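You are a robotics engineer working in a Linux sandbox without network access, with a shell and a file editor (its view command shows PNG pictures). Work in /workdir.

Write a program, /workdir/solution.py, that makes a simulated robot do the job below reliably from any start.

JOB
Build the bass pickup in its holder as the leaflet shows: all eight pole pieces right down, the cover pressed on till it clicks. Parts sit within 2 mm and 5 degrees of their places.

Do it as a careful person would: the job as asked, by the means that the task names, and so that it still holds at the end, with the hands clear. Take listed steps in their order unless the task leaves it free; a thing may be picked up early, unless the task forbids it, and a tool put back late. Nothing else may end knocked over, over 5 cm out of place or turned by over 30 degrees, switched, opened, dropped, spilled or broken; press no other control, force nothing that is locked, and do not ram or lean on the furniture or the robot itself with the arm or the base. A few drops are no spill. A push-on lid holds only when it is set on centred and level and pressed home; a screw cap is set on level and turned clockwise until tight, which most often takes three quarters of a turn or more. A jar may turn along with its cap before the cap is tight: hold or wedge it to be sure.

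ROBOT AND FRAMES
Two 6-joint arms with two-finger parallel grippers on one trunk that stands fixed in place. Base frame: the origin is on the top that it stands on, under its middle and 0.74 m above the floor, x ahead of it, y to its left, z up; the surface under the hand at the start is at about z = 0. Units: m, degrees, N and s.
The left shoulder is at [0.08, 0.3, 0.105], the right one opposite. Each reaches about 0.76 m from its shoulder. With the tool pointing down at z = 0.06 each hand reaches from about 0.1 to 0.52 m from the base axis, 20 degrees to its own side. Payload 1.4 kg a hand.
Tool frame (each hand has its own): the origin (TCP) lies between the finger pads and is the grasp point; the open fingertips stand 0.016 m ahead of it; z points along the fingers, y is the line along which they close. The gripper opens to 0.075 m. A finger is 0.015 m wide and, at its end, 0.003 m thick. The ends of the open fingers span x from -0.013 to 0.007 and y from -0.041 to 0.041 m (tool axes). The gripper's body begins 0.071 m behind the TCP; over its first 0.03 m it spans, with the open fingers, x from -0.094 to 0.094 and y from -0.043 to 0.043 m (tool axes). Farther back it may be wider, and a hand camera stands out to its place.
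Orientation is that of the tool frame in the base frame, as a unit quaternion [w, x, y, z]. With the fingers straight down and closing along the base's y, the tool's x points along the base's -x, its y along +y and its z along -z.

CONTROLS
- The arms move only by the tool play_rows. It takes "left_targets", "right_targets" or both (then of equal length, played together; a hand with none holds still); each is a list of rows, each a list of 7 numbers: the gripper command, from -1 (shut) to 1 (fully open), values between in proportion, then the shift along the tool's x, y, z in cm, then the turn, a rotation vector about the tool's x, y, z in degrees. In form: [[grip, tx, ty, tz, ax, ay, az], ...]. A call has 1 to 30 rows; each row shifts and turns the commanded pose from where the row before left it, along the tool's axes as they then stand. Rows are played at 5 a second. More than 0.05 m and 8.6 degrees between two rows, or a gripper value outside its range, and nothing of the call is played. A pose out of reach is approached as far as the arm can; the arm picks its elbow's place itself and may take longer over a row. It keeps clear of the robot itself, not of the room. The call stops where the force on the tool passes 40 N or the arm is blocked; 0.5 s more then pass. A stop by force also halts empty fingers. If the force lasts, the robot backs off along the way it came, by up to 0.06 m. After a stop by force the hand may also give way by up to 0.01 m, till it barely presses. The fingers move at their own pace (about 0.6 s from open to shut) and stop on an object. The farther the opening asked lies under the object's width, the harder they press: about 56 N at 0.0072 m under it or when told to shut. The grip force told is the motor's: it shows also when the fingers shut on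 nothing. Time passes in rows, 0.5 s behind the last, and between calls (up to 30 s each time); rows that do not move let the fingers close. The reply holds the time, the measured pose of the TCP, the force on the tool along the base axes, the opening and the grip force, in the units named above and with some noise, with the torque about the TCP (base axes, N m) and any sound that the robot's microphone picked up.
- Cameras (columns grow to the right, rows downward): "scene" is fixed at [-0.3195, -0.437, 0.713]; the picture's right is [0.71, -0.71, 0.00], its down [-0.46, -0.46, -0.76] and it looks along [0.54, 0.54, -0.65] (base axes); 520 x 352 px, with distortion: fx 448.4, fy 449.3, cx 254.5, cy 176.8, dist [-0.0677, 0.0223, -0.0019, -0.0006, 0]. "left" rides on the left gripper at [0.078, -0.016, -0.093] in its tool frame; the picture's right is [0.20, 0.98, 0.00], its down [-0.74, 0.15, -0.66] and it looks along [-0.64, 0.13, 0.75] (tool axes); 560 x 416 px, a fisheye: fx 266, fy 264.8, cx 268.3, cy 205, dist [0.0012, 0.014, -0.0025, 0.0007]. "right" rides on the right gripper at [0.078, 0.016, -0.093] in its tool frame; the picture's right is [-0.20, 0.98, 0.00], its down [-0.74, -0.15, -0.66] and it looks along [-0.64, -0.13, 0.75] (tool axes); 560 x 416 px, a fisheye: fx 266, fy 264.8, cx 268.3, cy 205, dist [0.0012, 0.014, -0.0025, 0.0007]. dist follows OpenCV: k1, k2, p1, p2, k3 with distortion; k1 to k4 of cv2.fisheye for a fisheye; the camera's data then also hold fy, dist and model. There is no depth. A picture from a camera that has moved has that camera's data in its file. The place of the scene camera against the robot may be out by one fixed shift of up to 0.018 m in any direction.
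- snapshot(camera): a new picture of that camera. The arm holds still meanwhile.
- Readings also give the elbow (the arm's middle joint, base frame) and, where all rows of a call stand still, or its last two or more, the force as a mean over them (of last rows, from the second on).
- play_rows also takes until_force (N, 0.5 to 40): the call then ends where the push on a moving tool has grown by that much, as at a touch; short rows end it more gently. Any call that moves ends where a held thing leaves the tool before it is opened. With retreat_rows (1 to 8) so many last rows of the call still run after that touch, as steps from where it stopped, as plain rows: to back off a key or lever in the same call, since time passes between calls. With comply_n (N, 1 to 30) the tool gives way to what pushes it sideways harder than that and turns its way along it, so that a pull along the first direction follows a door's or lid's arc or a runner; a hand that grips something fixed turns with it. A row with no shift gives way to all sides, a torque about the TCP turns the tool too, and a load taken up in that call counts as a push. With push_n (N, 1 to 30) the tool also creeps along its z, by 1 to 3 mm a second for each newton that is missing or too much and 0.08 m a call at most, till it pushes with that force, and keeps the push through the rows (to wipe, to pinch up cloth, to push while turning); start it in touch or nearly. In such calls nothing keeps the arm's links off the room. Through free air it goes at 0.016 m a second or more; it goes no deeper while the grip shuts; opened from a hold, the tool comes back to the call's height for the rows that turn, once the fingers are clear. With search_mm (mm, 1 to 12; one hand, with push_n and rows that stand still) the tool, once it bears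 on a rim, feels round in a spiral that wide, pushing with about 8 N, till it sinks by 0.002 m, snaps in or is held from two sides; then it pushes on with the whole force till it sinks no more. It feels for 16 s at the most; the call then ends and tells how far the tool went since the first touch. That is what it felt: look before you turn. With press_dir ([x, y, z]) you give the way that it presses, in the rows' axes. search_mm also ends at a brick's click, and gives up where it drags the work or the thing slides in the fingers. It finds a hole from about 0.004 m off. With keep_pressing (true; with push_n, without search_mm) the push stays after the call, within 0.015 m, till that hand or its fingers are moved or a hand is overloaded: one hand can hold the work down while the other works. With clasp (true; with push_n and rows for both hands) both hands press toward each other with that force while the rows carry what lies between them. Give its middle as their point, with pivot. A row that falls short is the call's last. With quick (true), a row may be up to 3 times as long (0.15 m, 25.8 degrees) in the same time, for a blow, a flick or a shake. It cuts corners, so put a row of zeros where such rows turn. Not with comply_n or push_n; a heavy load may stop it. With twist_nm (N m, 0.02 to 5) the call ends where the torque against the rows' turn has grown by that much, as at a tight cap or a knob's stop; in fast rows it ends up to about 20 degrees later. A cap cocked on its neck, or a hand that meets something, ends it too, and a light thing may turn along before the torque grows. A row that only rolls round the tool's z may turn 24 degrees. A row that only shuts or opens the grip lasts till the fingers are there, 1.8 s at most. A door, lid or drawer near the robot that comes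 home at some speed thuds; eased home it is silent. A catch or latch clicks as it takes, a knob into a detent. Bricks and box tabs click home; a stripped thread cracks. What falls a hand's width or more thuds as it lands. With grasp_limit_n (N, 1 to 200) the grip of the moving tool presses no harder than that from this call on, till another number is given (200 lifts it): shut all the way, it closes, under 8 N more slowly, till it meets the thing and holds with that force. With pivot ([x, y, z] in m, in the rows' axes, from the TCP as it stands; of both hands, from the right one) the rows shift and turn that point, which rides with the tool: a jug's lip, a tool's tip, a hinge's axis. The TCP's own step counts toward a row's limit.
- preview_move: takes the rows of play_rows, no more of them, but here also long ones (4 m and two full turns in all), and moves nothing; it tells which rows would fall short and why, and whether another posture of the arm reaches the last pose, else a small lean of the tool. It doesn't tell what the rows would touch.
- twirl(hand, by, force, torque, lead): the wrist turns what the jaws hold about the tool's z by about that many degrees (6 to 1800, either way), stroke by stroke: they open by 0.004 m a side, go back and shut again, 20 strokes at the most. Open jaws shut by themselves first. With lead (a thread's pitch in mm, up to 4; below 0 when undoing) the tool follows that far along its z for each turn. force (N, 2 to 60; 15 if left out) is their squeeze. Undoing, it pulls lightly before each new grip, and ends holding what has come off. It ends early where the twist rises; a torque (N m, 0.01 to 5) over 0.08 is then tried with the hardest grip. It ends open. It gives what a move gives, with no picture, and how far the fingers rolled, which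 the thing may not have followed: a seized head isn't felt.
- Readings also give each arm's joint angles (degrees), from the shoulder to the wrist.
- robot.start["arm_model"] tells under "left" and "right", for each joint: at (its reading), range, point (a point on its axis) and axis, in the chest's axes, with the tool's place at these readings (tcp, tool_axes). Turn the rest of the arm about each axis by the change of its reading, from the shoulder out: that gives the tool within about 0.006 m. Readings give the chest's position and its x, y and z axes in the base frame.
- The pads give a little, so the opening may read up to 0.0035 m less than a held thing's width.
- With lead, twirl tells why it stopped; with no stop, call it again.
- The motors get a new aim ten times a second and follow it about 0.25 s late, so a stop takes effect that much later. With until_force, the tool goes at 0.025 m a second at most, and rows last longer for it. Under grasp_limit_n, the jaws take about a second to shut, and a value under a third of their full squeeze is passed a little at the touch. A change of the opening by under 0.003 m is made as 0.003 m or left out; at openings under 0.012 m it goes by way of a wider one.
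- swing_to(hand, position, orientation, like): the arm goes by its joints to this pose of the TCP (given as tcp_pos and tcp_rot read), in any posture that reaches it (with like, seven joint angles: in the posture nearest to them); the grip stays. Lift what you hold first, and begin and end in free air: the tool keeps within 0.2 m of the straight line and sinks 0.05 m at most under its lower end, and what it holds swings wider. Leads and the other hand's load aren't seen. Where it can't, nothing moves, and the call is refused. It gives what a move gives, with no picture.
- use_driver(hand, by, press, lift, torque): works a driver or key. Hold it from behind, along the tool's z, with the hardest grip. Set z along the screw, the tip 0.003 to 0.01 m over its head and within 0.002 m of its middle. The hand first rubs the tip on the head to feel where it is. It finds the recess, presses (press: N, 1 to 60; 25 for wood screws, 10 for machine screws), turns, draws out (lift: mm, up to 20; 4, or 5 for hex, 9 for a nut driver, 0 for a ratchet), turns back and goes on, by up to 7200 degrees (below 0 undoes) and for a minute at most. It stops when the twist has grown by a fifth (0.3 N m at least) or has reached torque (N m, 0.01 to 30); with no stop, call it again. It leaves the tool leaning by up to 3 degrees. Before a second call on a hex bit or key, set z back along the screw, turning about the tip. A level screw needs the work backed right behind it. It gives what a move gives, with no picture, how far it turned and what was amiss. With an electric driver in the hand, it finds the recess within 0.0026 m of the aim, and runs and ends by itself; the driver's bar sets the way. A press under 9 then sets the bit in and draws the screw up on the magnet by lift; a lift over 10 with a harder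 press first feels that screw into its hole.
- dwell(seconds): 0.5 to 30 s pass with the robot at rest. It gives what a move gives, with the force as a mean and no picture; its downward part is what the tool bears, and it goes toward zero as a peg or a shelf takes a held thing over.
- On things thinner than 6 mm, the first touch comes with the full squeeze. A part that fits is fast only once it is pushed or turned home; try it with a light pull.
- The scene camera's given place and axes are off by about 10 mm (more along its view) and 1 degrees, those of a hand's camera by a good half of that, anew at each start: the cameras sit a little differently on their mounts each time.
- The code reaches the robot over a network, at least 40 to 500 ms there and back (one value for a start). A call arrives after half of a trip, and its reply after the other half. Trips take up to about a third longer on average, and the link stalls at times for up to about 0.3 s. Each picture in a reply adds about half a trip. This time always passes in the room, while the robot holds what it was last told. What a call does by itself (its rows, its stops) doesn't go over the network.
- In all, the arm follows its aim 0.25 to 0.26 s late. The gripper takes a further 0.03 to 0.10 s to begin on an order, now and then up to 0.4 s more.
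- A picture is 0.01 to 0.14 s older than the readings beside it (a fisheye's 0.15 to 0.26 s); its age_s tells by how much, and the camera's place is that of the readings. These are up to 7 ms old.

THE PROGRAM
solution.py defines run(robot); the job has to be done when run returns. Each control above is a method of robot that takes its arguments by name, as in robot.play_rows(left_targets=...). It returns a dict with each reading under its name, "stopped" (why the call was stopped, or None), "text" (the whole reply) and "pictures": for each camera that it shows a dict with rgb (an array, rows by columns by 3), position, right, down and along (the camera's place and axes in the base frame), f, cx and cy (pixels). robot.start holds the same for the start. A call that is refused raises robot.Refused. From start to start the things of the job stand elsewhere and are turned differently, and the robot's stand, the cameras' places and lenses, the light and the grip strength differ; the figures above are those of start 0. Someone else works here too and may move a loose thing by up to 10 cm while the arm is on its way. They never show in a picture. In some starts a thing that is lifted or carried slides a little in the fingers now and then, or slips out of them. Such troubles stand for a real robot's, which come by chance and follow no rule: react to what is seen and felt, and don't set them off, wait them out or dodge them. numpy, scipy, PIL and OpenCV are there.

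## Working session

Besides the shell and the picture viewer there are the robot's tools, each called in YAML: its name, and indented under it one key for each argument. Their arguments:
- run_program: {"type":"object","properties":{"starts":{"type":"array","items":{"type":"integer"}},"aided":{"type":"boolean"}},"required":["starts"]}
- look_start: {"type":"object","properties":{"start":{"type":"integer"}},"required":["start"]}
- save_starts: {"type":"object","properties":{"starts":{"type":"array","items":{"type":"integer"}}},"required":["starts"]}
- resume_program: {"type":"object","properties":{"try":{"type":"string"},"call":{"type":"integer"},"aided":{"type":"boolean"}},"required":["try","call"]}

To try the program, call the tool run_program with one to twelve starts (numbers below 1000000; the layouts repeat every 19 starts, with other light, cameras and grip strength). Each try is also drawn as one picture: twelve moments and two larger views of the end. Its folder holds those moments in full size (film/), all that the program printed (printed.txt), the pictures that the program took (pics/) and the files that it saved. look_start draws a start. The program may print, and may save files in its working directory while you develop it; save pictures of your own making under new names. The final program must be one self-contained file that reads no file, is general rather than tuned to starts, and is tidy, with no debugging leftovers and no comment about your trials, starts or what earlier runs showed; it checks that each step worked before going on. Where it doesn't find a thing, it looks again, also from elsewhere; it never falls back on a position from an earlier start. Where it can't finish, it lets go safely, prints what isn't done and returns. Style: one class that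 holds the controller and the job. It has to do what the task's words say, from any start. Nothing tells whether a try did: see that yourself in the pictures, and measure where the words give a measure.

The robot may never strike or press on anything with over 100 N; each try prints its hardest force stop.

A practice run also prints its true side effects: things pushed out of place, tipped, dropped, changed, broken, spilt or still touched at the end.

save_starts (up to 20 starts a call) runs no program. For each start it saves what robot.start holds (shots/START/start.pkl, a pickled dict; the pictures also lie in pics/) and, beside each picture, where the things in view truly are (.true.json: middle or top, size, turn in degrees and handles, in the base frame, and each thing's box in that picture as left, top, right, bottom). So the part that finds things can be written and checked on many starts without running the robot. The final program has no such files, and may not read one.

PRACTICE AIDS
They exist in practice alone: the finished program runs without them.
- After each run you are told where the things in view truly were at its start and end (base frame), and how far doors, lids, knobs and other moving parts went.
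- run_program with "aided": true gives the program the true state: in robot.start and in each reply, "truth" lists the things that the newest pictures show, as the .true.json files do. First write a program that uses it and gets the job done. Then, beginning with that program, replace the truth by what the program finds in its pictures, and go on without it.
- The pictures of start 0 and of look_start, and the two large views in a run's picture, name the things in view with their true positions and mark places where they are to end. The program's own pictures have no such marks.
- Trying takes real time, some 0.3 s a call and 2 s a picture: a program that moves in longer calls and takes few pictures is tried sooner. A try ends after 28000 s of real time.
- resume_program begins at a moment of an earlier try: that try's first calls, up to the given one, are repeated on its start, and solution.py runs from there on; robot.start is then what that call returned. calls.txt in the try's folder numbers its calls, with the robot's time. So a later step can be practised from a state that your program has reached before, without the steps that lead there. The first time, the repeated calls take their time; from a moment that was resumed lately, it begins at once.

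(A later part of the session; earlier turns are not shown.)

```bash
cd /workdir && cat src/a_head.py
```

```text
"""Builds the bass pickup in its holder: baseplate, two coils, eight pole pieces, cover.

The arms are soft and their readings are off, so everything is steered by the hand cameras.
One Kalman filter holds the arms' errors, the cameras' mounts and the pose of every thing; it
is fed by fitting each thing's edges to the pictures.  Lengths are in metres and angles in
radians unless they are written with MM or DEG.  A thing's frame lies in the middle of its
foot, with x along its long side.
"""
from itertools import chain, combinations, islice
from types import SimpleNamespace as Record

import cv2
import numpy as np
from scipy.ndimage import gaussian_filter1d
from scipy.spatial.transform import Rotation

MM, DEG = 0.001, np.pi / 180
QUADRANTS = np.array([(1, 1), (-1, 1), (1, -1), (-1, -1)])


# ---------------------------------------------------------------- rigid motions

def turn(axis, angle):
    """Rotation matrix about the x (0), y (1) or z (2) axis."""
    i, j = (axis + 1) % 3, (axis + 2) % 3
    matrix = np.eye(3)
    matrix[i, i] = matrix[j, j] = np.cos(angle)
    matrix[j, i] = np.sin(angle)
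    matrix[i, j] = -matrix[j, i]
    return matrix


def frame(position=(0, 0, 0), axes=np.eye(3)):
    pose = np.eye(4)
    pose[:3, :3], pose[:3, 3] = axes, position
    return pose


def level(x, y, z, yaw):
    return frame((x, y, z), turn(2, yaw))


def inverse(pose):
    return frame(-pose[:3, :3].T @ pose[:3, 3], pose[:3, :3].T)


def moved(pose, points):
    return points @ pose[:3, :3].T + pose[:3, 3]


def from_twist(twist):
    return frame(twist[:3], cv2.Rodrigues(np.array(twist[3:], float))[0])


def to_twist(pose):
    return np.r_[pose[:3, 3], Rotation.from_matrix(pose[:3, :3]).as_rotvec()]


def yaw_of(pose):
    return np.arctan2(pose[1, 0], pose[0, 0])


def raised(pose, height):
    return frame((0, 0, height)) @ pose


def spread(shift, angle):
    """Standard deviations of a twist, given in millimetres and degrees."""
    return np.r_[np.ones(3) * shift * MM, np.ones(3) * angle * DEG]


# ---------------------------------------------------------------- the arms

DOWN = np.diag([-1.0, 1.0, -1.0])
UPPER_ARM, FOREARM, WRIST = 0.264, np.array([0.245, 0, 0.06]), 0.074
HAND = np.array([0.044, 0, 0.1663])
JOINT_LOW = np.array([-148, -88, -88, -178, -88, -118]) * DEG
JOINT_HIGH = np.array([148, 118, 85, -2, 88, 118]) * DEG
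FRICTION = np.array([[0.5, 1.12, 0.95, 1.25, 0.9, 0.78],        # how far a joint trails its command, forward
                     [0.5, 1.55, 1.2, 1.25, 0.9, 0.78]]) * DEG   # and backward
HOLD = np.array([0.3, 0.2, 0.2, 0.4, 0.4, 0.4]) * DEG            # a lead that takes up the play and moves nothing
SCATTER = np.array([0.09, 0.15, 0.2, 0.12, 0.1, 0.1]) * DEG      # how finely a joint can be set
BACKLASH = np.array([0.21, 0.05, 0.03, 0.15, 0.11, 0.11]) * DEG
STIFFNESS = np.array([80.0, 80.0, 80.0, 10.0, 10.0, 10.0])       # N m per radian
SHOULDER = np.eye(6)[1]
RUN_UP, SHOULDER_STEP = 0.65 * DEG, 1.3 * DEG      # a shorter step may not break a joint loose
SHOULDER_SWEEP = 5 * DEG                           # the longest way down that is left to the shoulder alone
ROW_UNITS = spread(10, 1)
FULL_OPENING, TRAVEL_HEIGHT, HOVER = 0.075, 0.095, 0.0055

# An arm's part of the filter's state: errors of its joints, of its stand, its hand and its camera.
OFFSET, PLAY, SAG, DRIFT, FOOT, PALM, MOUNT = (np.arange(6) + 6 * k for k in range(7))
DRIFT_SIZE = np.array([0.05, 0.05, 0.05, 0.07, 0.07, 0.06]) * DEG
ARM_MEAN = np.r_[np.zeros(6), BACKLASH, np.array([0, -0.1, -0.42, -0.3, -0.3, 0]) * DEG, np.zeros(6),
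                 spread(0, (0, -1, 0)), spread((-1.6, 0, -1), 0), np.zeros(6)]
ARM_SPREAD = np.r_[np.array([0.4, 0.3, 0.3, 2.2, 1.5, 2.2]) * DEG, np.full(6, 0.05 * DEG),
                   np.array([0, 0.04, 0.1, 0.3, 0.5, 0]) * DEG, DRIFT_SIZE,
                   spread(40, (0.2, 0.25, 0.1)), spread((0.6, 0.6, 1.0), 0.2), spread((5, 4, 6), 0.5)]


def forward(base, joints):
    axes = turn(2, joints[0])
    position = base + axes[:, 0] * 0.02
    for angle, link in zip(joints[1:4], ((0, 0, UPPER_ARM), FOREARM, (0, 0, -WRIST))):
        axes = axes @ turn(1, angle)
        position = position + axes @ link
    axes = axes @ turn(0, joints[4]) @ turn(2, joints[5]) @ DOWN
    return frame(position + axes @ HAND, axes)


def backward(base, pose):
    """Joint angles for a tool pose; None if it is out of reach."""
    wrist = pose[:3, 3] - pose[:3, :3] @ HAND - base
    swing = np.arctan2(wrist[1], wrist[0])
    axes = turn(2, -swing) @ pose[:3, :3] @ DOWN
    pitch = np.arctan2(axes[0, 2], axes[2, 2])
    out = np.hypot(wrist[0], wrist[1]) - 0.02 + WRIST * np.sin(pitch)
    up = wrist[2] + WRIST * np.cos(pitch)
    fore = np.linalg.norm(FOREARM)
    cosine = (out ** 2 + up ** 2 - UPPER_ARM ** 2 - fore ** 2) / (2 * UPPER_ARM * fore)
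    if abs(cosine) > 1:
        return None
    bend = np.arccos(cosine)
    shoulder = np.arctan2(out, up) - np.arctan2(fore * np.sin(bend), UPPER_ARM + fore * cosine)
    elbow = bend - np.arctan2(FOREARM[0], FOREARM[2])
    return np.array([swing, shoulder, elbow, pitch - shoulder - elbow,
                     -np.arcsin(axes[1, 2]), np.arctan2(axes[1, 0], axes[1, 1])])


def pose_to_ask(base, joints):
    """The robot stops short of stretching its elbow; asking for this pose makes up for that."""
    bend = joints[2] + np.arctan2(FOREARM[0], FOREARM[2])
    shortfall = min(0.085 / np.sin(bend / 2) ** 2, 1.8) - 0.15
    return forward(base, joints - shortfall * DEG * np.array([0, -0.5, 1, -0.5, 0, 0]))


def jacobian(base, joints):
    """Shift and turn of the tool, in base axes, per radian of each joint."""
    pose = forward(base, joints)
    columns = []
    for step in np.eye(6) * 1e-6:
        other = forward(base, joints + step)
        spin = other[:3, :3] @ pose[:3, :3].T
        columns.append(np.r_[other[:3, 3] - pose[:3, 3], spin[2, 1], spin[0, 2], spin[1, 0]])
    return np.array(columns).T * 1e6


def gravity_load(base, joints):
    """Rough measure of the weight that each joint bears."""
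    motion = jacobian(base, joints)
    hand = forward(base, joints)[:3, :3] @ (-0.044, 0, -0.13)
    load = motion[2] + np.cross(hand, (0, 0, 1)) @ motion[3:]
    load[1] -= 0.2 * np.sin(joints[1])
    return 10 * load


def joint_margin(joints):
    return -np.pi if joints is None else min((joints - JOINT_LOW).min(), (JOINT_HIGH - joints).min())


def hand_pose(position, yaw=0.0, lean=0.0):
    """Tool pointing down, facing along yaw, its fingers leaning forward by lean."""
    return frame(position, turn(2, yaw) @ turn(1, -lean) @ DOWN)


# ---------------------------------------------------------------- edge models
# A model is a table of edge samples.  Each has a point, a tangent, an outward direction, the
# side from which it is seen (1 from outside, -1 from inside, 0 always) and colour weights
# under which the inside is the brighter (all zero: any change of colour will do), and a weight.

POINT, TANGENT, OUTWARD, SIDE, COLOUR, WEIGHT = slice(0, 3), slice(3, 6), slice(6, 9), 9, slice(10, 13), 13
WARM, BRIGHT, ANY = np.array([1.0, 0, -1.0]), np.array([0.4, 0.45, 0.15]), np.zeros(3)
YELLOW, CREAM = np.array([0.5, 0.5, -1.0]), np.array([0.55, 0.45, 0])
DARK, BROWN, LIT = np.array([-0.1, -0.3, -0.6]), np.array([0.3, 0, -1.0]), np.array([0.2, 0.2, 0.8])


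def samples(points, tangents, outward, side, colour):
    table = np.ones((len(points), 14))
    table[:, POINT], table[:, TANGENT], table[:, OUTWARD] = np.array(points) * MM, tangents, outward
    table[:, SIDE], table[:, COLOUR] = side, colour
    return table


def flat_edges(points, outward, z, side, colour):
    """Level edges, given for one quadrant and mirrored into all four."""
    points = (QUADRANTS[:, None] * points).reshape(-1, 2)
    outward = (QUADRANTS[:, None] * outward).reshape(-1, 2)
    outward = np.c_[outward, np.zeros(len(points))]
    return samples(np.c_[points, np.full(len(points), z)], np.cross((0, 0, 1), outward), outward, side, colour)


def straight(start, end, z, count, side, colour):
    along = np.subtract(end, start) / np.linalg.norm(np.subtract(end, start))
    points = np.linspace(start + 1.2 * along, end - 1.2 * along, count)
    return flat_edges(points, np.tile((along[1], -along[0]), (count, 1)), z, side, colour)


def arc(centre, radius, z, count, side, colour, sweep=360):
    angles = (np.arange(count) + 0.5) * sweep * DEG / count
    outward = np.c_[np.cos(angles), np.sin(angles)]
    return flat_edges(centre + radius * outward, outward, z, side, colour)


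def outline(a, b, radius, z, side, colour):
    """A rounded rectangle of half sizes a and b."""
    parts = [straight((a - radius, b), (0, b), z, round((a - radius) / 3.5), side, colour)]
    if b - radius > 4:
        parts.append(straight((a, 0), (a, b - radius), z, round((b - radius) / 3), side, colour))
    if radius:
        parts.append(arc((a - radius, b - radius), radius, z, round(radius / 1.7), side, colour, 90))
    return np.vstack(parts)


def doubtful(edges):
    edges[:, WEIGHT] = 0.05
    return edges


def board_edges(a, b, height):
    return np.vstack([outline(a, b, 0, height, -1, WARM), outline(a, b, 0, height, 1, LIT), outline(a, b, 0, 0, 1, BROWN)])


def nest_edges(z_notch, z_rim, side):
    return np.vstack([straight((27.9, 21), (0, 21), z_notch, 8, side, -WARM),
                      straight((27.9, 27.9), (27.9, 21), z_notch, 3, side, -WARM),
                      straight((53.55, 30.9), (27.9, 30.9), z_rim, 8, side, -WARM),
                      straight((53.55, 0), (53.55, 30.9), z_rim, 10, side, -WARM)])


def post_edges(eye, x, y, radius, heights, colour):
    """The two flanks of an upright round post, as they are seen from eye."""
    flank = np.cross((0, 0, 1), eye / MM - (x, y, 0))
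    flank /= np.linalg.norm(flank) + 1e-12
    return np.vstack([samples([(x, y, z) + radius * outward for z in heights], (0, 0, 1), outward, 0, colour)
                      for outward in (flank, -flank)])


FINGER_OUTER = np.array([(7, 2.95, 16), (7.2, 7.7, -11.5), (7.4, 22.8, -48)])
FINGER_INNER = np.array([(7, 0, 16), (-4.5, 0, 16), (-20.4, 0.13, -2.4), (-40.3, 1.7, -23.7), (-56.6, 2.75, -41.8)])


def finger_edges(opening):
    """Outline of both fingers in the tool frame; the inner edges show only when they are wide apart."""
    runs = [(*FINGER_OUTER[:2], 8, (0, 1, 0)), (*FINGER_OUTER[1:], 12, (0, 1, 0)),
            (FINGER_INNER[0], FINGER_OUTER[0], 1, (0, 0, 1))]
    if opening > 0.045:
        runs += [(*FINGER_INNER[k:k + 2], count, (0, -1, 0)) for k, count in enumerate((2, 6, 6, 5))]
    table = []
    for start, end, count, outward in runs:
        share = (np.arange(count) + 1) / (count + 1)
        points = start + np.outer(share, end - start) + (0, opening / 2 / MM, 0)
        for mirror in np.array([(1, 1, 1), (1, -1, 1)]):
            table.append(samples(points * mirror, (end - start) * mirror / np.linalg.norm(end - start),
                                 outward * mirror, 0, DARK))
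    return np.vstack(table)


def box(a, b, z0, z1, x0=None):
    return np.array([(-a if x0 is None else x0, -b, z0), (a, b, z1)]) * MM


def kind(count, size, rests, edges, colour, boxes=(), posts=()):
    """count: how many there are; size: half length, half width, height; rests: heights it is found at."""
    return Record(count=count, size=np.array(size) * MM, rests=np.array(rests) * MM, colour=colour,
                  edges=np.vstack(edges), boxes=list(boxes), posts=posts)


KINDS = {
    "holder": kind(1, (84.3, 49.5, 12), [0], [
        board_edges(84.3, 49.5, 12),
        nest_edges(12, 12, 1), nest_edges(21.9, 25.35, -1), arc((72.7, 37.9), 4.15, 12.3, 10, 0, -WARM)], "wood",
        [box(53.55, 21, 12, 21.9), box(53.55, 30.9, 12, 24.4, 27.9), box(-27.9, 30.9, 12, 24.4, -53.55)]),
    "block": kind(1, (72.5, 39.8, 11), [0], [
        board_edges(72.5, 39.8, 11),
        *[arc((x, 22), 5.4, 11, 8, 0, (-1, 0, 0.5)) for x in (18, 54)]], "wood"),
    "coil": kind(2, (44.85, 11.05, 14), [0], [
        outline(44.85, 11.05, 9.15, 14, -1, CREAM), outline(44.85, 11.05, 9.15, 13.5, 1, CREAM),
        *[arc((x, 0), 4.92, 14, 8, 0, -BRIGHT, 180) for x in (9.5, 28.5)],
        arc((40.45, 0), 1.7, 14, 3, 0, -BRIGHT, 180)], "cream"),
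    "cover": kind(1, (48.6, 26.65, 18), [0], [
        outline(48.2, 26.25, 4.9, 18, -1, DARK), outline(48.6, 26.65, 5.3, 0, 1, DARK),
        *[arc((x, 12), 5.37, 18.1, 10, 0, ANY) for x in (9.5, 28.5)]], "black"),
    "plate": kind(1, (48.85, 26.55, 2.6), [18, 0], [
        outline(48.85, 26.55, 4.9, 2.6, -1, YELLOW), *[doubtful(outline(48.85, 26.55, 4.9, z, 1, YELLOW)) for z in (0, 2.6)]], "brass",
        posts=[(x, y, 1.3, (3.5, 5, 6.5, 8), -BRIGHT) for x, y in QUADRANTS * (40.45, 12)]),
    "pole": kind(8, (4.75, 4.75, 21), [0], [arc((0, 0), 4.7, 20.4, 4, 0, ANY, 90), arc((0, 0), 4.7, 0.9, 3, 1, ANY, 90)], "steel",
                 posts=[(0, 0, 4.75, np.linspace(1.5, 19.5, 9), ANY)]),
}
BLOCK_HOLES = np.array([(x, y, 4) for x in (-54, -18, 18, 54) for y in (-22, 22)]) * MM
POLE_RANGE = 0.3      # beyond this a pole is too small to be told
MIDDLE = np.dstack([*np.mgrid[0.08:0.48:0.005, -0.4:0.4:0.005], np.zeros((80, 160))])      # where a part may be set down
LEAFLET_LENGTH, LEAFLET_HEIGHT, LEAFLET_LEAN = 0.42, 0.27, 20 * DEG
GROUND = np.dstack([*np.mgrid[0.3:0.72:0.004, -0.56:0.56:0.004], np.zeros((105, 280))])      # where the leaflet may stand


# ---------------------------------------------------------------- gripping and keeping clear

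def handling(grip_line, entry, caught, depth, turns, miss, tilt, yaw):
    """grip_line: height of the fingertips over the part's foot; entry: height over its seat at which it first
    touches; caught: how far it is in, from there, when it cannot miss any more; depth: how far the hand leads it
    in; turns: in how many ways it fits; then the misses that will do."""
    return Record(grip_line=grip_line * MM, entry=entry * MM, caught=caught * MM, depth=depth * MM,
                  turns=np.arange(turns) * 2 * np.pi / turns, tolerance=spread(miss, (tilt, tilt, yaw)))


HANDLING = {"plate": handling(-7, 3.5, 2.3, 3.5, 2, 0.6, 1.2, 0.7), "coil": handling(2, 7.4, 1.8, 3, 2, 0.45, 1.2, 0.55),
            "pole": handling(9.5, 14, 3, 8, 24, 0.5, 1.5, 25), "cover": handling(4.5, 14.1, 5, 11, 2, 0.6, 1.2, 0.7)}
AIM_OFFSETS = 2.2 * np.array([(0, 0, 0), (0, 0, 0), (1, 0, 0), (-1, 0, 0), (0, 1, 0), (0, -1, 0)])      # in misses that will do
COIL_ROLL, COIL_LINE = 12 * DEG, 7.5 * MM      # no finger fits between the coils: the second is held high and leans away
SEATING_PUSH, CLICK_PUSHES = 8, (13, 17, 21, 25, 29, 32)
TIP_GIVE = 0.001      # how far the fingertips yield under the seating push
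LEANS = np.array([5, 10, 0, 15, -5, 20, -10, 25, -16, 30, -22, 35, -28, -34]) * DEG
PINCH = np.array([0, 0, 0.012])      # the point between the pads that a part is held at
NEST_FLOOR, ROW, PITCH = 0.0219, 0.012, 0.019
# The robot's own mast and the stands of its arms: each has a place, heights and the radii there.
COLUMNS = [((0, 0), (0.065, 0.075, 0.125, 0.135), (0.05, 0.035, 0.035, 0.02)),
           *[((0.06, y), (0.06, 0.08, 0.13, 0.15, 0.17), (0.048, 0.062, 0.062, 0.05, 0)) for y in (0.3, -0.3)]]
REST_SIZE = np.array([0.06, 0.02, 0.018])

# Views of the left hand, mirrored for the right one: x, y, z, yaw and lean in degrees, and perhaps an opening.
SURVEY = [(0.33, 0.29, 0.12, 0, 0, 0.075), (0.24, 0.25, 0.14, -90, 0, 0.04), (0.17, 0.10, 0.12, -100, 0), (0.32, 0.06, 0.12, -45, 10)]
MORE_VIEWS = [(0.38, 0.17, 0.11, -20, 10), (0.38, 0.38, 0.11, 30, 10), (0.24, 0.43, 0.12, 60, 0), (0.26, 0.16, 0.11, 10, 0),
              (0.25, 0.02, 0.11, -110, 5), (0.35, 0.22, 0.11, -110, 0)]


def grip_pose(line, lean):
    """The tool's pose in the frame of a part, with its fingertips at the height line."""
    tips = 0.004 * np.cos(lean) + max(0.007 * np.sin(lean), -0.0045 * np.sin(lean))
    return hand_pose((0, 0, line + tips), 0, lean) @ frame(-PINCH)


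def hand_points(side, opening):
    """Points on the fingers, the gripper's body, its camera and the wrist, in the tool frame."""
    points = [(x, y, z) for x in np.linspace(-94, 20, 6) for y in (-44, -20, 0, 20, 44) for z in (-69, -105)]
    points += [(x, y - 16 * side, z) for x in (45, 70, 94) for y in (-16, 0, 16) for z in (-76, -115)]
    points += [(108, -16 * side, -98)]
    points += [(45 * np.cos(a) - 44, 45 * np.sin(a), z) for a in np.arange(8) * 45 * DEG for z in (-150, -200, -250)]
    for z in (16, 12, 8, 3, -3, -10, -18, -28, -40, -55):
        far = np.interp(-z, -FINGER_INNER[1:, 2], FINGER_INNER[1:, 0])
        thick = np.interp(-z, -FINGER_OUTER[:, 2], FINGER_OUTER[:, 1])
        points += [(x, mirror * (opening / 2 / MM + y), z) for x in np.linspace(far, 7, 3 + round(-far / 7))
                   for y in (0, thick) for mirror in (1, -1)]
    return np.array(points) * MM


def body_points(name):
    a, b, height = KINDS[name].size
    return np.array([(x, y, z) for x in np.linspace(-a, a, 2 + round(a / 0.006))
                     for y in np.linspace(-b, b, 2 + round(b / 0.006)) for z in (0, height)])


def robot_distance(points):
    return min((np.linalg.norm(points[:, :2] - place, axis=1) - np.interp(points[:, 2], heights, radii)).min()
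               for place, heights, radii in COLUMNS)


def box_distance(points, bounds):
    beyond = np.maximum(bounds[0] - points, points - bounds[1])
    return (np.linalg.norm(beyond.clip(0), axis=1) + beyond.max(1).clip(None, 0)).min()


# ---------------------------------------------------------------- pictures

def project(lens, points):
    """Pixels of points given in a fisheye camera's frame."""
    off_axis = np.hypot(points[..., 0], points[..., 1]) + 1e-12
    angle = np.arctan2(off_axis, points[..., 2])
    scale = angle * np.polyval([*lens["dist"][::-1], 1], angle * angle) / off_axis
    return np.stack([lens["f"] * scale * points[..., 0] + lens["cx"],
                     lens["fy"] * scale * points[..., 1] + lens["cy"]], -1)


def camera_pose(picture):
    left, _, right = np.linalg.svd(np.array([picture["right"], picture["down"], picture["along"]]).T)
    return frame(picture["position"], left @ right)


def pick_pixels(image, pixels, mode=cv2.INTER_LINEAR):
    pixels = pixels.astype(np.float32)
    return cv2.remap(image, pixels[..., 0], pixels[..., 1], mode)


def hidden(points, eye, bounds, slack=0.0004):
    """Which points a box hides from the eye."""
    rays = eye - points + 1e-12
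    near, far = (bounds[0] + slack - points) / rays, (bounds[1] - slack - points) / rays
    return np.maximum(np.minimum(near, far).max(1), 0) < np.minimum(np.maximum(near, far).min(1), 1)


def edge_pixels(lens, pose, edges):
    """Pixel, tangent and outward normal of each edge sample."""
    points = edges[:, POINT]
    pixels = project(lens, moved(pose, points))
    along = project(lens, moved(pose, points + 1e-4 * edges[:, TANGENT])) - pixels
    outward = project(lens, moved(pose, points + 1e-4 * edges[:, OUTWARD])) - pixels
    along /= np.linalg.norm(along, axis=1, keepdims=True) + 1e-12
    normals = along[:, ::-1] * (1, -1)
    return pixels, along, normals * np.where((normals * outward).sum(1) < 0, -1, 1)[:, None]


def edge_motion(lens, pose, points, normals):
    """Pixels that each sample moves along its normal per unit of a twist of its thing."""
    pixels = project(lens, moved(pose, points))
    shift = np.stack([((project(lens, moved(pose, points + step)) - pixels) * normals).sum(1)
                      for step in np.eye(3) * 1e-6], 1) * 1e6
    return np.c_[shift, np.cross(points, shift)]


def find_edges(shot, pose, edges, reach):
    """The likeliest edge within reach pixels of each sample: its pixel, normal and strength."""
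    pixels, along, normals = edge_pixels(shot.lens, pose, edges)
    steps = np.arange(-reach - 3, reach + 3.01, 0.5)
    scan = pixels[:, None] + steps[:, None] * normals[:, None]
    profile = sum(pick_pixels(shot.light, scan + k * along[:, None], cv2.INTER_CUBIC) for k in (-0.8, 0, 0.8)) / 3
    change = -2 * gaussian_filter1d(profile, 1.6, axis=1, order=1)
    weights = edges[:, None, COLOUR]
    slope = np.where(weights.any(2), (change * weights).sum(2), np.linalg.norm(change, axis=2) / np.sqrt(3))
    peaks = np.zeros(slope.shape, bool)
    peaks[:, 6:-6] = (slope[:, 6:-6] >= slope[:, 5:-7]) & (slope[:, 6:-6] > slope[:, 7:-5])
    merit = np.where(peaks, slope * np.exp(-0.5 * (steps / (1.1 * reach)) ** 2), 0)
    rows, best = np.arange(len(edges)), merit.argmax(1).clip(1)
    before, top, after = (slope[rows, best + k] for k in (-1, 0, 1))
    offset = steps[best] + (0.25 * (before - after) / np.minimum(before - 2 * top + after, -1e-9)).clip(-0.5, 0.5)
    brightness = profile[rows, best].mean(1) + 1
    strength = np.where(merit[rows, best] > 0, top / (np.minimum(0.7, 0.17 * np.sqrt(brightness.clip(1))) + 0.02 * brightness), 0)
    return pixels + offset[:, None] * normals, normals, strength, np.tanh(4 * change[rows, best].mean(1) / brightness)


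def fit_edges(shot, pose, edges, prior):
    """Fits a model to a picture, starting from pose with the covariance prior.

    A seventh unknown lets the bright side of all edges swell.  Gives the pose in the camera's
    frame, the edges' information matrix and remaining pull there, and the share of the samples
    that found their edge."""
    points, weights = edges[:, POINT], edges[:, WEIGHT]
    motion = edge_motion(shot.lens, pose, points, edge_pixels(shot.lens, pose, edges)[2])
    doubt = np.sqrt(np.percentile(((motion @ prior) * motion).sum(1), 80))
    stiffness, guess = np.diag([0.0] * 6 + [0.25 ** -2]), np.zeros(7)
    stiffness[:6, :6] = np.linalg.inv(prior)
    for reach in [r for r in (12, 8, 5) if r < 4 * doubt] + [3, 2, 1.5]:
        current = pose @ from_twist(guess[:6])
        found, normals, strength, swell = find_edges(shot, current, edges, reach)
        trust = ramp(strength, 0.75, 2.25)
        motion = np.c_[edge_motion(shot.lens, current, points, normals), swell]
        for scale in max(reach / 4, 0.4) * np.array([2.5, 1.5, 1, 1, 1]):
            pixels = project(shot.lens, moved(pose @ from_twist(guess[:6]), points))
            miss = ((found - pixels) * normals).sum(1) - swell * guess[6]
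            weighted = motion.T * weights * trust / (scale ** 2 + miss ** 2) * min(1, 60 / weights.sum())
            information, pull = weighted @ motion, weighted @ miss
            step = np.linalg.solve(information + stiffness, pull - stiffness @ guess)
            guess = guess + step
    pull = pull - information @ step
    coupling = information[:6, 6] / (information[6, 6] + stiffness[6, 6])
    return Record(pose=pose @ from_twist(guess[:6]), information=information[:6, :6] - np.outer(coupling, information[6, :6]),
                  pull=pull[:6], found=(abs(miss) < 0.7) * trust, match=np.average((abs(miss) < 0.7) * trust, weights=weights), edges=edges,
                  swell=guess[6])


def surprise(pose, covariance, fit):
    """Squared distance of a fit from the expected pose, in standard deviations."""
    miss = to_twist(inverse(pose) @ fit.pose)
    return miss @ np.linalg.solve(covariance, miss)


def ends_found(fit, length):
    """For each end of a long thing: 1 if its edge was found, -1 if it was not, 0 if it is out of view."""
    ends = [fit.found[sign * fit.edges[:, 0] > length - 0.003] for sign in (1, -1)]
    return np.array([0 if len(end) < 4 else 1 if end.mean() > 0.3 else -1 for end in ends])


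def ramp(values, start, end):
    return np.clip((values - start) / (end - start), 0, 1)


def colour_map(tint, colour):
    """How much each pixel looks like a material; tint is the log colour against the table's."""
    warmth, lightness = tint[..., 0] - tint[..., 2], tint.mean(-1)
    wood = ramp(warmth, 0.6, 0.95)
    cream = ramp(tint[..., 0], 0.25, 0.5) * ramp(warmth, 0.15, 0.35) * ramp(lightness, -0.05, 0.15)
    return {"wood": wood, "cream": cream, "brass": np.maximum(wood, cream),
            "black": ramp(lightness, -0.35, -0.7)}[colour]


def footprint_kernel(name, yaw, cell):
    """Template that answers to a thing's top in a map of its colour."""
    a, b, _ = KINDS[name].size
    grid = np.arange(-round((np.hypot(a, b) + 0.014) / cell), round((np.hypot(a, b) + 0.014) / cell) + 1) * cell
    along = abs(grid[:, None] * np.cos(yaw) + grid * np.sin(yaw))
    across = abs(grid * np.cos(yaw) - grid[:, None] * np.sin(yaw))
    outside = np.maximum(along - a, across - b)
    inside, around = outside < 0, (outside > 0.002) & (outside < 0.013)
    if name == "holder":
        nest = (along < 0.05) & (across < 0.022)
        inside &= (along > 0.056) | (across > 0.033)
        return (inside / inside.sum() - 0.5 * around / around.sum() - 0.5 * nest / nest.sum()).astype(np.float32)
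    return (inside / inside.sum() - around / around.sum()).astype(np.float32)


def disc_contrast(image, cell):
    """How far a pole's top stands out from nearly all that lies around it."""
    smooth = cv2.GaussianBlur(image, (0, 0), 0.0014 / cell)
    around = [np.roll(smooth, np.round(0.008 / cell * np.array([np.cos(a), np.sin(a)])).astype(int), (0, 1))
              for a in np.arange(12) * 30 * DEG]
    return smooth - np.sort(around, axis=0)[-3], np.median(around, axis=0)
```

```bash
cd /workdir && cat src/b_see.py
```

```text
class PickupBuilder:
    """The controller and the job."""

    def __init__(self, robot):
        self.robot = robot
        self.state, self.cov = np.zeros(0), np.zeros((0, 0))
        self.things, self.leaflet, self.heard = [], None, ""
        self.bare_table, self.paper_border = np.zeros((2, *GROUND.shape[:2]), bool)
        self.searched = np.zeros(MIDDLE.shape[:2], bool)
        self.last_place, self.rest, self.failed_grips = np.array([0.3, 0, 0]), None, []
        self.arms = [self.new_arm("left", 1), self.new_arm("right", -1)]
        self.read(robot.start)
        for arm in self.arms:
            as_read = forward(arm.base, arm.joints)
            arm.mount = inverse(as_read) @ camera_pose(robot.start["pictures"][arm.name])
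            # In its starting posture a hand's place is read about right, though its turn is not.
            self.state[arm.slots] = ARM_MEAN
            self.fuse(lambda state: self.tool(arm, state), arm.slots,
                      Record(pose=as_read, information=np.diag(spread(1.5, 1e3) ** -2), pull=np.zeros(6)))

    def new_arm(self, name, side):
        return Record(name=name, side=side, base=np.array([0.06, 0.3 * side, 0.105]), slots=self.new_slots(ARM_SPREAD),
                      joints=None, command=None, aim=None, flank=np.zeros(6), friction=FRICTION.copy(), grip=1.0,
                      held=None, mount_known=False, parked=True)

    # ------------------------------------------------------------ the filter

    def new_slots(self, deviations):
        old = len(self.state)
        self.state = np.r_[self.state, np.zeros(len(deviations))]
        self.cov = np.pad(self.cov, (0, len(deviations)))
        self.cov[old:, old:] = np.diag(deviations ** 2)
        return np.arange(old, len(self.state))

    def set_pose(self, thing, pose, deviations, arm=None):
        """Starts a thing's estimate afresh, in the table's frame or in an arm's tool frame."""
        thing.origin, thing.arm = pose, arm
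        self.state[thing.slots] = self.cov[thing.slots, :] = self.cov[:, thing.slots] = 0
        self.cov[thing.slots, thing.slots] = deviations ** 2

    def add_thing(self, name, pose):
        thing = Record(name=name, kind=KINDS[name], slots=self.new_slots(np.zeros(6)), seat=None, sightings=0)
        self.set_pose(thing, pose, spread((40, 40, 0.15), (0.15, 0.15, 0.01 if name == "pole" else 20)))
        self.things.append(thing)
        return thing

    def rebase(self, thing, arm, spin=0.0):
        """Carries a thing's estimate over into an arm's tool frame or (None) back into the table's."""
        def model(state):
            pose = self.own_pose(thing, state) @ level(0, 0, 0, spin)
            return inverse(self.tool(arm, state)) @ pose if arm else self.tool(thing.arm, state) @ pose
        slots = np.r_[(arm or thing.arm).slots, thing.slots]
        pose, slope = self.linearise(model, slots, self.state)
        self.cov[thing.slots, :] = slope @ self.cov[slots, :]
        self.cov[:, thing.slots] = self.cov[:, slots] @ slope.T
        self.state[thing.slots] = 0
        (arm or thing.arm).held = thing if arm else None
        thing.origin, thing.arm = pose, arm

    def pin(self, thing, pose, deviations, parent=None):
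        """Tells the filter that a thing has this pose in its frame, or on a parent thing."""
        def model(state):
            return (inverse(self.own_pose(parent, state)) if parent else np.eye(4)) @ self.own_pose(thing, state)
        self.fuse(model, np.r_[parent.slots, thing.slots] if parent else thing.slots,
                  Record(pose=pose, information=np.diag(deviations ** -2), pull=np.zeros(6)))

    def loosen(self, thing, deviations):
        """Allows for a thing having shifted."""
        self.cov[thing.slots, thing.slots] += deviations ** 2

    def named(self, name):
        return [thing for thing in self.things if thing.name == name]

    def note_joints(self, arm, joints):
        """Takes over new joint readings; an error learnt at one place fades as the joint moves on."""
        flank = arm.flank if arm.command is None else np.tanh((arm.command - joints) / (0.25 * DEG))
        if arm.joints is not None:
            keep = np.exp(-abs(joints - arm.joints) / (12 * DEG) - 0.1 * abs(flank - arm.flank) - 0.005)
            slots = arm.slots[DRIFT]
            self.state[slots] *= keep
            self.cov[slots, :] *= keep[:, None]
            self.cov[:, slots] *= keep
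            self.cov[slots, slots] += (1 - keep ** 2) * DRIFT_SIZE ** 2
        arm.joints, arm.flank, arm.load = joints, flank, gravity_load(arm.base, joints)

    def read(self, reply):
        for arm in self.arms:
            a = np.array(reply[arm.name + "_joint angles"])
            joints = np.array([-arm.side * a[0], a[1], a[3] - 90, a[4] - 90, arm.side * (a[5] - 90), arm.side * a[6]]) * DEG
            # The tool's place is told more finely than the angles are.
            motion = jacobian(arm.base, joints)[:3]
            miss = reply[arm.name + "_tcp_pos"] - forward(arm.base, joints)[:3, 3]
            self.note_joints(arm, joints + motion.T @ np.linalg.solve(motion @ motion.T + 0.027 * np.eye(3), miss))
            arm.opening = reply[arm.name + "_gripper_width"]
            arm.force = np.array(reply[arm.name + "_contact_force"])

    def joint_error(self, arm, state, flank, load):
        """True joint angles less their readings."""
        own = state[arm.slots]
        return own[OFFSET] + own[DRIFT] - own[PLAY] * flank + own[SAG] * load

    def foot(self, arm, state):
        """How the whole arm stands against the table."""
        return frame(arm.base) @ from_twist(state[arm.slots[FOOT]]) @ frame(-arm.base)

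    def tool(self, arm, state=None):
        """Where the tool truly is."""
        state = self.state if state is None else state
        joints = arm.joints + self.joint_error(arm, state, arm.flank, arm.load)
        return self.foot(arm, state) @ forward(arm.base, joints) @ from_twist(state[arm.slots[PALM]])

    def mount(self, arm, state=None):
        return arm.mount @ from_twist((self.state if state is None else state)[arm.slots[MOUNT]])

    def camera(self, arm):
        return self.tool(arm) @ self.mount(arm)

    def own_pose(self, thing, state=None):
        """A thing's pose on the table or, if it is held, in the tool frame."""
        return thing.origin @ from_twist((self.state if state is None else state)[thing.slots])

    def pose(self, thing):
        return self.tool(thing.arm) @ self.own_pose(thing) if thing.arm else self.own_pose(thing)

    def view_model(self, arm, thing):
        """The pose of a thing (None: of the tool) in an arm's camera as a function of the state."""
        def model(state):
            pose = inverse(self.mount(arm, state))
            if thing and not thing.arm:
                pose = pose @ inverse(self.tool(arm, state))
            return pose @ self.own_pose(thing, state) if thing else pose
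        slots = arm.slots if thing and not thing.arm else arm.slots[MOUNT]
        return model, np.r_[slots, thing.slots] if thing else slots

    @staticmethod
    def linearise(model, slots, state):
        pose = model(state)
        back, columns = inverse(pose), []
        for slot in slots:
            nudged = state.copy()
            nudged[slot] += 1e-6
            change = back @ model(nudged)
            columns.append((*change[:3, 3], change[2, 1], change[0, 2], change[1, 0]))
        return pose, np.array(columns).T * 1e6

    def expect(self, arm, thing):
        """Expected pose in the camera, and its covariance."""
        model, slots = self.view_model(arm, thing)
        pose, slope = self.linearise(model, slots, self.state)
        return pose, slope @ self.cov[np.ix_(slots, slots)] @ slope.T + np.diag(spread(0.15, 0.15) ** 2)

    def fuse(self, model, slots, fit):
        """Iterated Kalman update with a fitted pose."""
        soften = np.linalg.inv(np.eye(6) + fit.information * spread(0.1, 0.12) ** 2)
        information, start = soften @ fit.information, self.state
        for _ in range(3):
            pose, slope = self.linearise(model, slots, self.state)
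            miss = to_twist(inverse(pose) @ fit.pose)
            cross = self.cov[:, slots] @ slope.T
            gain = cross @ np.linalg.inv(np.eye(6) + information @ slope @ cross[slots])
            self.state = start + gain @ (information @ (miss + slope @ (self.state - start)[slots]) + soften @ fit.pull)
            if np.linalg.norm(miss[:3]) < 3 * MM and np.linalg.norm(miss[3:]) < 1.5 * DEG:
                break
        self.cov -= gain @ information @ cross.T
        self.cov = (self.cov + self.cov.T) / 2

    # ------------------------------------------------------------ seeing

    def look(self, arm):
        """Takes a picture and brings all estimates up to date; returns the things seen."""
        return self.study(arm, self.robot.snapshot(camera=arm.name)["pictures"][arm.name])

    def study(self, arm, picture):
        # The camera's place is told less truly than the tool's; it only shows whether the arm has crept on.
        joints = backward(arm.base, camera_pose(picture) @ inverse(arm.mount))
        if joints is not None and abs(joints - arm.joints).max() > 0.55 * DEG:
            self.note_joints(arm, joints)
        rgb = np.asarray(picture["rgb"], np.float32)
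        shot = Record(arm=arm, lens=picture, rgb=rgb, light=136 * (rgb / 200) ** 2.2, fits={}, absent=set())
        if arm.opening > 0.018 and not arm.held:
            self.see_fingers(shot)
        shot.clear = self.clear_pixels(shot)
        shot.tint = self.tint(shot)
        self.track_all(shot)
        for name, sort in KINDS.items():
            known = self.named(name)
            if len(known) < sort.count or name == "pole" or any(self.is_overdue(shot, thing) for thing in known):
                for fit in self.detect(shot, name):
                    self.take_in(shot, name, fit)
        self.note_leaflet(shot)
        if not arm.held:
            self.note_searched(shot)
        lost = [thing for thing in self.things if id(thing) in shot.absent and self.is_overdue(shot, thing)]
        dbg('study', self, shot, lost)
        for thing in lost:
            self.lose(thing)
        return shot

    def see_fingers(self, shot):
        """The fingers' outline tells where the camera sits on the hand."""
        arm, edges = shot.arm, finger_edges(shot.arm.opening)
        pose, prior = self.expect(arm, None)
        if not arm.mount_known:
            image = cv2.GaussianBlur(np.log(shot.light @ -DARK.astype(np.float32) + 3), (0, 0), 2.5)
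            slopes = np.dstack([cv2.Sobel(image, -1, 1, 0), cv2.Sobel(image, -1, 0, 1)])
            shifts = np.mgrid[-10:11, -8:9, -10:11].reshape(3, -1).T * 1.5 * MM
            pixels = project(shot.lens, moved(pose, edges[:, POINT] + shifts[:, None]))
            merit = (pick_pixels(slopes, pixels) * edge_pixels(shot.lens, pose, edges)[2]).sum(2).clip(-1, 1).sum(1)
            pose, prior = pose @ frame(shifts[merit.argmax()]), np.diag(spread(2, 0.6) ** 2)
        fit = fit_edges(shot, pose, edges, prior)
        dbg('fingers', self, shot, fit)
        if fit.match > 0.6:
            self.fuse(*self.view_model(arm, None), fit)
            arm.mount_known = True

    def clear_pixels(self, shot):
        """Pixels that neither the lens's rim nor the hand covers."""
        lens, arm = shot.lens, shot.arm
        clear = np.zeros(shot.rgb.shape[:2], np.uint8)
        cv2.circle(clear, (round(lens["cx"]), round(lens["cy"])), round(1.08 * lens["f"]), 1, -1)
        hulls = [np.array([(x, y, z) for x in (-94, 12) for y in (-50, 50) for z in (-59, -100)])]
        gap = arm.held.kind.size[1] + 0.0005 if arm.held else arm.opening / 2
        for mirror in (1, -1):
            for part in ([*FINGER_OUTER[:2], *FINGER_INNER[:3], (7.2, 0, -11.5)],
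                         [*FINGER_OUTER[1:], *FINGER_INNER[2:], (7.2, 0, -11.5), (8, 28, -60), (8, 0, -60), (-75, 3, -60)]):
                hulls.append((np.array(part) + (0, gap / MM, 0)) * (1, mirror, 1))
        for hull in hulls:
            points = np.linspace(hull[:, None], hull[None], 6).reshape(-1, 3) * MM
            pixels = project(lens, moved(inverse(self.mount(arm)), points))
            cv2.fillConvexPoly(clear, cv2.convexHull(pixels.round().astype(np.int32)), 0)
        return cv2.erode(clear, np.ones((5, 5), np.uint8), borderValue=0)

    def top_view(self, shot, image, z, cell, half):
        """An image as seen from above on the plane at height z: grid points, values, and which are in view."""
        camera = self.camera(shot.arm)
        middle = camera[:2, 3] + camera[:2, 2] * 0.5 * half
        steps = np.arange(-half, half, cell)
        points = np.dstack([*np.meshgrid(middle[0] + steps, middle[1] + steps, indexing="ij"), np.full((len(steps),) * 2, z)])
        return points, *self.sample(shot, image, points)

    def sample(self, shot, image, points):
        pixels = project(shot.lens, moved(inverse(self.camera(shot.arm)), points))
        return pick_pixels(image, pixels), pick_pixels(shot.clear, pixels, cv2.INTER_NEAREST) > 0

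    def tint(self, shot):
        """Log colours against the table's, which is the common cool colour below the hand."""
        logs = np.log(cv2.GaussianBlur(shot.rgb, (0, 0), 0.7) + 8)
        _, values, seen = self.top_view(shot, logs, 0, 0.004, 0.25)
        values = values[seen]
        warmth = values[:, 0] - values[:, 2]
        return logs - np.median(values[warmth < np.percentile(warmth, 5) + 0.15], axis=0)

    def visible_edges(self, shot, name, pose, thing=None):
        """The samples of a model that the camera can see, and their share of all that face it."""
        eye, sort = inverse(pose)[:3, 3], KINDS[name]
        edges = np.vstack([sort.edges, *[post_edges(eye, *post) for post in sort.posts]])
        facing = np.sign(((eye - edges[:, POINT]) * edges[:, OUTWARD]).sum(1))
        keep = (edges[:, SIDE] == 0) | (edges[:, SIDE] == facing)
        for bounds in sort.boxes:
            keep &= ~hidden(edges[:, POINT], eye, bounds)
        edges = edges[keep]
        points = moved(pose, edges[:, POINT])
        keep = pick_pixels(shot.clear, project(shot.lens, points)[None], cv2.INTER_NEAREST)[0] > 0
        if keep.any():
            camera = self.camera(shot.arm)
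            for other in self.things:
                if other is not thing and (thing or other.name != name):
                    to_other = inverse(self.pose(other)) @ camera
                    a, b, height = other.kind.size
                    for bounds in [np.array([(-a, -b, 0), (a, b, height)]), *other.kind.boxes]:
                        keep &= ~hidden(moved(to_other, points), to_other[:3, 3], bounds)
        return edges[keep], keep.mean()

    def in_view(self, shot, thing):
        """Share of a thing's edges that the picture should show."""
        if thing.arm not in (None, shot.arm):
            return 0
        pose = inverse(self.camera(shot.arm)) @ self.pose(thing)
        if np.linalg.norm(pose[:3, 3]) > (POLE_RANGE if thing.name == "pole" else 0.38):
            return 0
        return self.visible_edges(shot, thing.name, pose, thing)[1]

    def is_overdue(self, shot, thing):
        """A loose thing that should show plainly, but was not seen."""
        return (id(thing) not in shot.fits and not thing.arm and thing.seat is None
                and self.in_view(shot, thing) > 0.75)

    def track_all(self, shot):
        for thing in sorted(self.things, key=lambda thing: -thing.kind.size[0]):
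            if id(thing) not in shot.fits and self.in_view(shot, thing) > (0.1 if thing.arm else 0.2):
                pose, prior = self.expect(shot.arm, thing)
                if thing.arm:
                    self.track_held(shot, thing, pose, prior)
                elif np.trace(prior[:3, :3]) < ((3 if thing.name == "pole" else 8) * MM) ** 2:
                    self.track(shot, thing, pose, prior)

    def track(self, shot, thing, pose, prior):
        edges = self.visible_edges(shot, thing.name, pose, thing)[0]
        fit = fit_edges(shot, pose, edges, 2 * prior)
        if fit.match < 0.6 and not thing.seat:
            wider = fit_edges(shot, pose, edges, 2 * prior + np.diag(spread((1, 1, 0.5), (0.5, 0.5, 1)) ** 2))
            fit = wider if wider.match > fit.match + 0.05 else fit
        surprising = surprise(pose, prior, fit) > 16
        fit.surprise = surprise(pose, prior, fit)  #D
        dbg('track', self, shot, thing, fit)
        if thing.seat or thing.name == "holder":
            if fit.match > (0.8 if surprising else 0.5):
                if surprising and not thing.seat:
                    self.cov[shot.arm.slots[DRIFT], shot.arm.slots[DRIFT]] += (2 * DRIFT_SIZE) ** 2
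                self.accept(shot, thing, fit)
            return
        # Steel hardly stands out in the hand's shadow; a weak match will do if it lies where it is expected.
        enough = 0.6 if surprising or np.linalg.norm(fit.pose[:3, 3] - pose[:3, 3]) > 0.002 else 0.36
        shifted_lengthwise = thing.name != "pole" and ends_found(fit, thing.kind.size[0]).min() < 0
        if fit.match > enough and not shifted_lengthwise:
            if surprising:
                self.loosen(thing, spread((10, 10, 0), (0, 0, 5)))
            self.accept(shot, thing, fit)
        elif fit.match < 0.36:
            shot.absent.add(id(thing))

    def slides(self, thing):
        """The twists of a held part as it slides a millimetre forward or down, or swings by a degree about the pinch."""
        pinch = moved(inverse(self.own_pose(thing)), PINCH)
        return np.array([spread((1, 0, 0), 0), spread((0, 0, -1), 0), np.r_[np.cross(pinch, (0, 1, 0)), 0, 1, 0] * DEG])

    def slide_doubt(self, thing, amounts):
        twists = self.slides(thing) * np.array(amounts)[:, None]
        return twists.T @ twists

    def allow_slide(self, thing, amounts):
        self.cov[np.ix_(thing.slots, thing.slots)] += self.slide_doubt(thing, amounts)

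    def track_held(self, shot, thing, pose, prior):
        """A held part lies in the hand's shadow, so its colours are not relied on, and it may have slid or swung."""
        def fit_from(start, doubt):
            edges = self.visible_edges(shot, thing.name, start, thing)[0]
            edges[:, COLOUR] = ANY
            return fit_edges(shot, start, edges, doubt) if len(edges) > 5 else Record(match=0)
        fit, swing = fit_from(pose, 2 * prior), 1.5 if thing.name == "pole" else 10
        slid = fit.match > 0.8 and surprise(pose, prior, fit) > 12
        if fit.match < 0.85:
            doubt = prior + self.slide_doubt(thing, (0.7, 1, min(swing, 2)))
            slides = [(0, drop, angle) for drop in (0, 2.5, 5, 7.5) for angle in (0, -4, 4, -8, 8) if abs(angle) < swing]
            best = max((fit_from(pose @ from_twist(slide @ self.slides(thing)), doubt) for slide in slides), key=lambda other: other.match)
            dbg('held', self, thing, fit, best, pose)
            if best.match > max(fit.match + 0.15, 0.5):
                fit, slid = best, True
        if slid:
            dbg('say', 'slide allowed', thing.name, surprise(pose, prior, fit), to_twist(inverse(pose) @ fit.pose) / spread(1, 1))
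            self.allow_slide(thing, (1, 10, swing))
        if fit.match > 0.36:
            fit.surprise = surprise(pose, prior, fit)  #D
            dbg('track', self, shot, thing, fit)
            self.accept(shot, thing, fit)

    def accept(self, shot, thing, fit):
        self.fuse(*self.view_model(shot.arm, thing), fit)
        shot.fits[id(thing)] = fit
        thing.sightings += 1

    def detect(self, shot, name):
        """Searches the whole picture for things of a kind; yields their fits."""
        if name == "pole":
            yield from self.detect_poles(shot)
            return
        sort, cell = KINDS[name], 0.0025
        for rest in sort.rests:
            points, tint, seen = self.top_view(shot, shot.tint, rest + sort.size[2], cell, 0.28)
            image = ((2 * colour_map(tint, sort.colour) - 1) * seen).astype(np.float32)
            yaws = np.arange(0, 180, 7.5) * DEG
            answers = np.array([cv2.filter2D(image, -1, footprint_kernel(name, yaw, cell), borderType=cv2.BORDER_CONSTANT)
                                for yaw in yaws])
            best = answers.max(0)
            for _ in range(sort.count + 2):
                i, j = np.unravel_index(best.argmax(), best.shape)
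                if best[i, j] < 0.9:
                    break
                guess = level(*points[i, j, :2], rest, yaws[answers[:, i, j].argmax()])
                score = best[i, j]  #D
                best[np.linalg.norm(points - points[i, j], axis=2) < 0.02 + sort.size[1]] = 0
                fit = self.verify(shot, name, guess)
                dbg('detect', self, shot, name, guess, score, fit)
                if fit and fit.match > 0.7 and ends_found(fit, sort.size[0]).sum() >= (1 if sort.colour == "wood" else 2):
                    fit.rest = rest
                    yield fit

    def detect_poles(self, shot):
        """A standing pole's top is redder than the table, and bluer than the block."""
        cell, guesses, camera = 0.00125, [], self.camera(shot.arm)
        points, tint, seen = self.top_view(shot, shot.tint, 0.021, cell, 0.22)
        contrast = disc_contrast(1.5 * tint[..., 0] - 0.5 * tint[..., 2], cell)[0]
        on_table = disc_contrast(tint[..., 0] - tint[..., 2], cell)[1] < 0.3
        peaks = (contrast == cv2.dilate(contrast, np.ones((11, 11)))) & (contrast > 0.1) & on_table & seen
        guesses += [frame((x, y, 0)) for x, y, _ in points[peaks][np.argsort(-contrast[peaks])][:20]]
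        for block in self.named("block"):
            if id(block) in shot.fits:
                points, tint, seen = self.top_view(shot, shot.tint, 0.025, cell, 0.22)
                contrast = disc_contrast(tint[..., 2], cell)[0] * seen
                for hole in moved(self.pose(block), BLOCK_HOLES):
                    near = np.linalg.norm(points[..., :2] - hole[:2], axis=2) < 0.003
                    if near.any() and contrast[near].max() > 0.15:
                        guesses.append(frame(hole))
        for guess in guesses:
            if np.linalg.norm(guess[:3, 3] - camera[:3, 3]) < POLE_RANGE and self.on_work_area(guess[:3, 3]):
                fit = self.verify(shot, "pole", guess)
                dbg('detect', self, shot, "pole", guess, 0, fit)
                if fit and fit.match > 0.6:
                    fit.rest = guess[2, 3]
                    yield fit

    def on_work_area(self, point):
        return (0.02 < point[0] < 0.56 and abs(point[1]) < 0.56 and np.hypot(*point[:2]) > 0.055
                and all(np.linalg.norm(point[:2] - arm.base[:2]) > 0.05 for arm in self.arms))

    def note_searched(self, shot):
        """Collects the places where even a pole would have been seen."""
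        seen = np.linalg.norm(MIDDLE - self.camera(shot.arm)[:3, 3], axis=2) < POLE_RANGE
        for height in (0, KINDS["pole"].size[2]):
            seen &= self.sample(shot, shot.clear, MIDDLE + (0, 0, height))[1]
        self.searched |= cv2.erode(seen.astype(np.uint8), np.ones((3, 3))) > 0

    def note_leaflet(self, shot):
        """Collects the places where the table lies bare, and those where it ends against pale paper."""
        tint, seen = self.sample(shot, shot.tint, GROUND)
        seen &= np.linalg.norm(GROUND - self.camera(shot.arm)[:3, 3], axis=2) < 0.38
        warmth, lightness = tint[..., 0] - tint[..., 2], tint.mean(-1)
        table, paper = seen & (warmth < 0.22), seen & (warmth > 0.22) & (warmth < 0.8) & (lightness > -0.35)
        for thing in self.things:
            paper &= (abs(moved(inverse(self.pose(thing)), GROUND)[..., :2]) > thing.kind.size[:2] + 0.015).any(2)
        self.bare_table |= table & (warmth < 0.12) & (abs(lightness) < 0.4)
        self.paper_border[2:-1] |= table[:-3] & table[1:-2] & paper[2:-1] & paper[3:]
        self.leaflet = self.find_leaflet()

    def find_leaflet(self):
        """The leaflet's foot is the longest straight border; gives its middle, facing away, and half its length.

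        Where its ends were not seen, it is taken to be as long as it may be."""
        depths, bins = np.arange(0.33, 0.66, 0.002), np.arange(-0.6, 0.6, 0.006)

        def tally(cells, yaw):
            return np.histogram2d(*(GROUND[cells] @ turn(2, yaw)).T[:2], (depths, bins))[0]
        best = (0,)
        for yaw in np.arange(-30, 30.1) * DEG:
            counts = tally(self.paper_border, yaw)
            lines = counts[:-2] + counts[1:-1] + counts[2:] > 0
            row = lines.sum(1).argmax()
            if lines[row].sum() > best[0]:
                best = lines[row].sum(), yaw, row, lines[row]
        if best[0] < 18:
            return None
        _, yaw, row, border = best
        bare_behind = tally(self.bare_table, yaw)[row + 5:row + 17].sum(0) > 5
        merit = np.convolve(np.where(bare_behind, -1, border), np.ones(round(LEAFLET_LENGTH / 0.006)), "valid")
        first, last = bins[np.flatnonzero(merit >= merit.max() - 2)[[0, -1]]]
        middle = level(0, 0, 0, yaw) @ frame((depths[row], (first + last + LEAFLET_LENGTH) / 2, 0))
        return middle, (last - first + LEAFLET_LENGTH) / 2

    def verify(self, shot, name, guess):
        """Fits a model near a guessed pose; None if that place is taken or mostly out of view."""
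        for thing in self.things:
            inside = abs(moved(inverse(self.pose(thing)), guess[:3, 3])[:2]) < thing.kind.size[:2] + 0.003
            in_block = thing.name == "block" and name == "pole" and guess[2, 3] > 0.002
            if inside.all() and not thing.arm and not in_block and (id(thing) in shot.fits or thing.seat is not None):
                return None
        doubt = spread((4, 4, 3), (2, 2, 5)) if not shot.fits else spread((4, 4, 1), (0.5, 0.5, 5))
        if name == "pole":
            doubt = np.minimum(doubt, spread((1, 1, 3), (2, 2, 0.1)))
        best = None
        for shift in (0,) if name == "pole" else (0, 0.007, -0.007, 0.014, -0.014):
            pose = inverse(self.camera(shot.arm)) @ guess @ frame((shift, 0, 0))
            for scale in (1, 0.5):
                edges, share = self.visible_edges(shot, name, pose)
                if share < 0.6:
                    return best
                fit = fit_edges(shot, pose, edges, np.diag(doubt * scale) ** 2)
                pose = fit.pose
            if not best or fit.match > best.match:
                best = fit
            if best.match > 0.93 or best.match < 0.3:
                break
        return best

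    def take_in(self, shot, name, fit):
        """Ties a find to the known thing that it agrees with, or else enters it as new."""
        unseen = [thing for thing in self.things
                  if thing.name == name and id(thing) not in shot.fits and not thing.arm and thing.seat is None]
        for thing in unseen:
            pose, prior = self.expect(shot.arm, thing)
            if pose[:3, 0] @ fit.pose[:3, 0] < 0:
                flip = np.array([-1, -1, 1, -1, -1, 1])
                fit.pose = fit.pose @ level(0, 0, 0, np.pi)
                fit.information, fit.pull = fit.information * np.outer(flip, flip), fit.pull * flip
            if name == "holder" or surprise(pose, prior + np.diag(spread(1.5, 1.5) ** 2), fit) < 16:
                break
        else:
            pose = self.camera(shot.arm) @ fit.pose
            if name != "pole" and len(self.named(name)) >= KINDS[name].count:
                if not unseen:
                    return
                gone = min(unseen, key=lambda thing: np.linalg.norm(self.pose(thing)[:3, 3] - pose[:3, 3]))
                self.things = [thing for thing in self.things if thing is not gone]
            thing = self.add_thing(name, level(*pose[:2, 3], fit.rest, 0 if name == "pole" else yaw_of(pose)))
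        self.accept(shot, thing, fit)
        self.track_all(shot)
```

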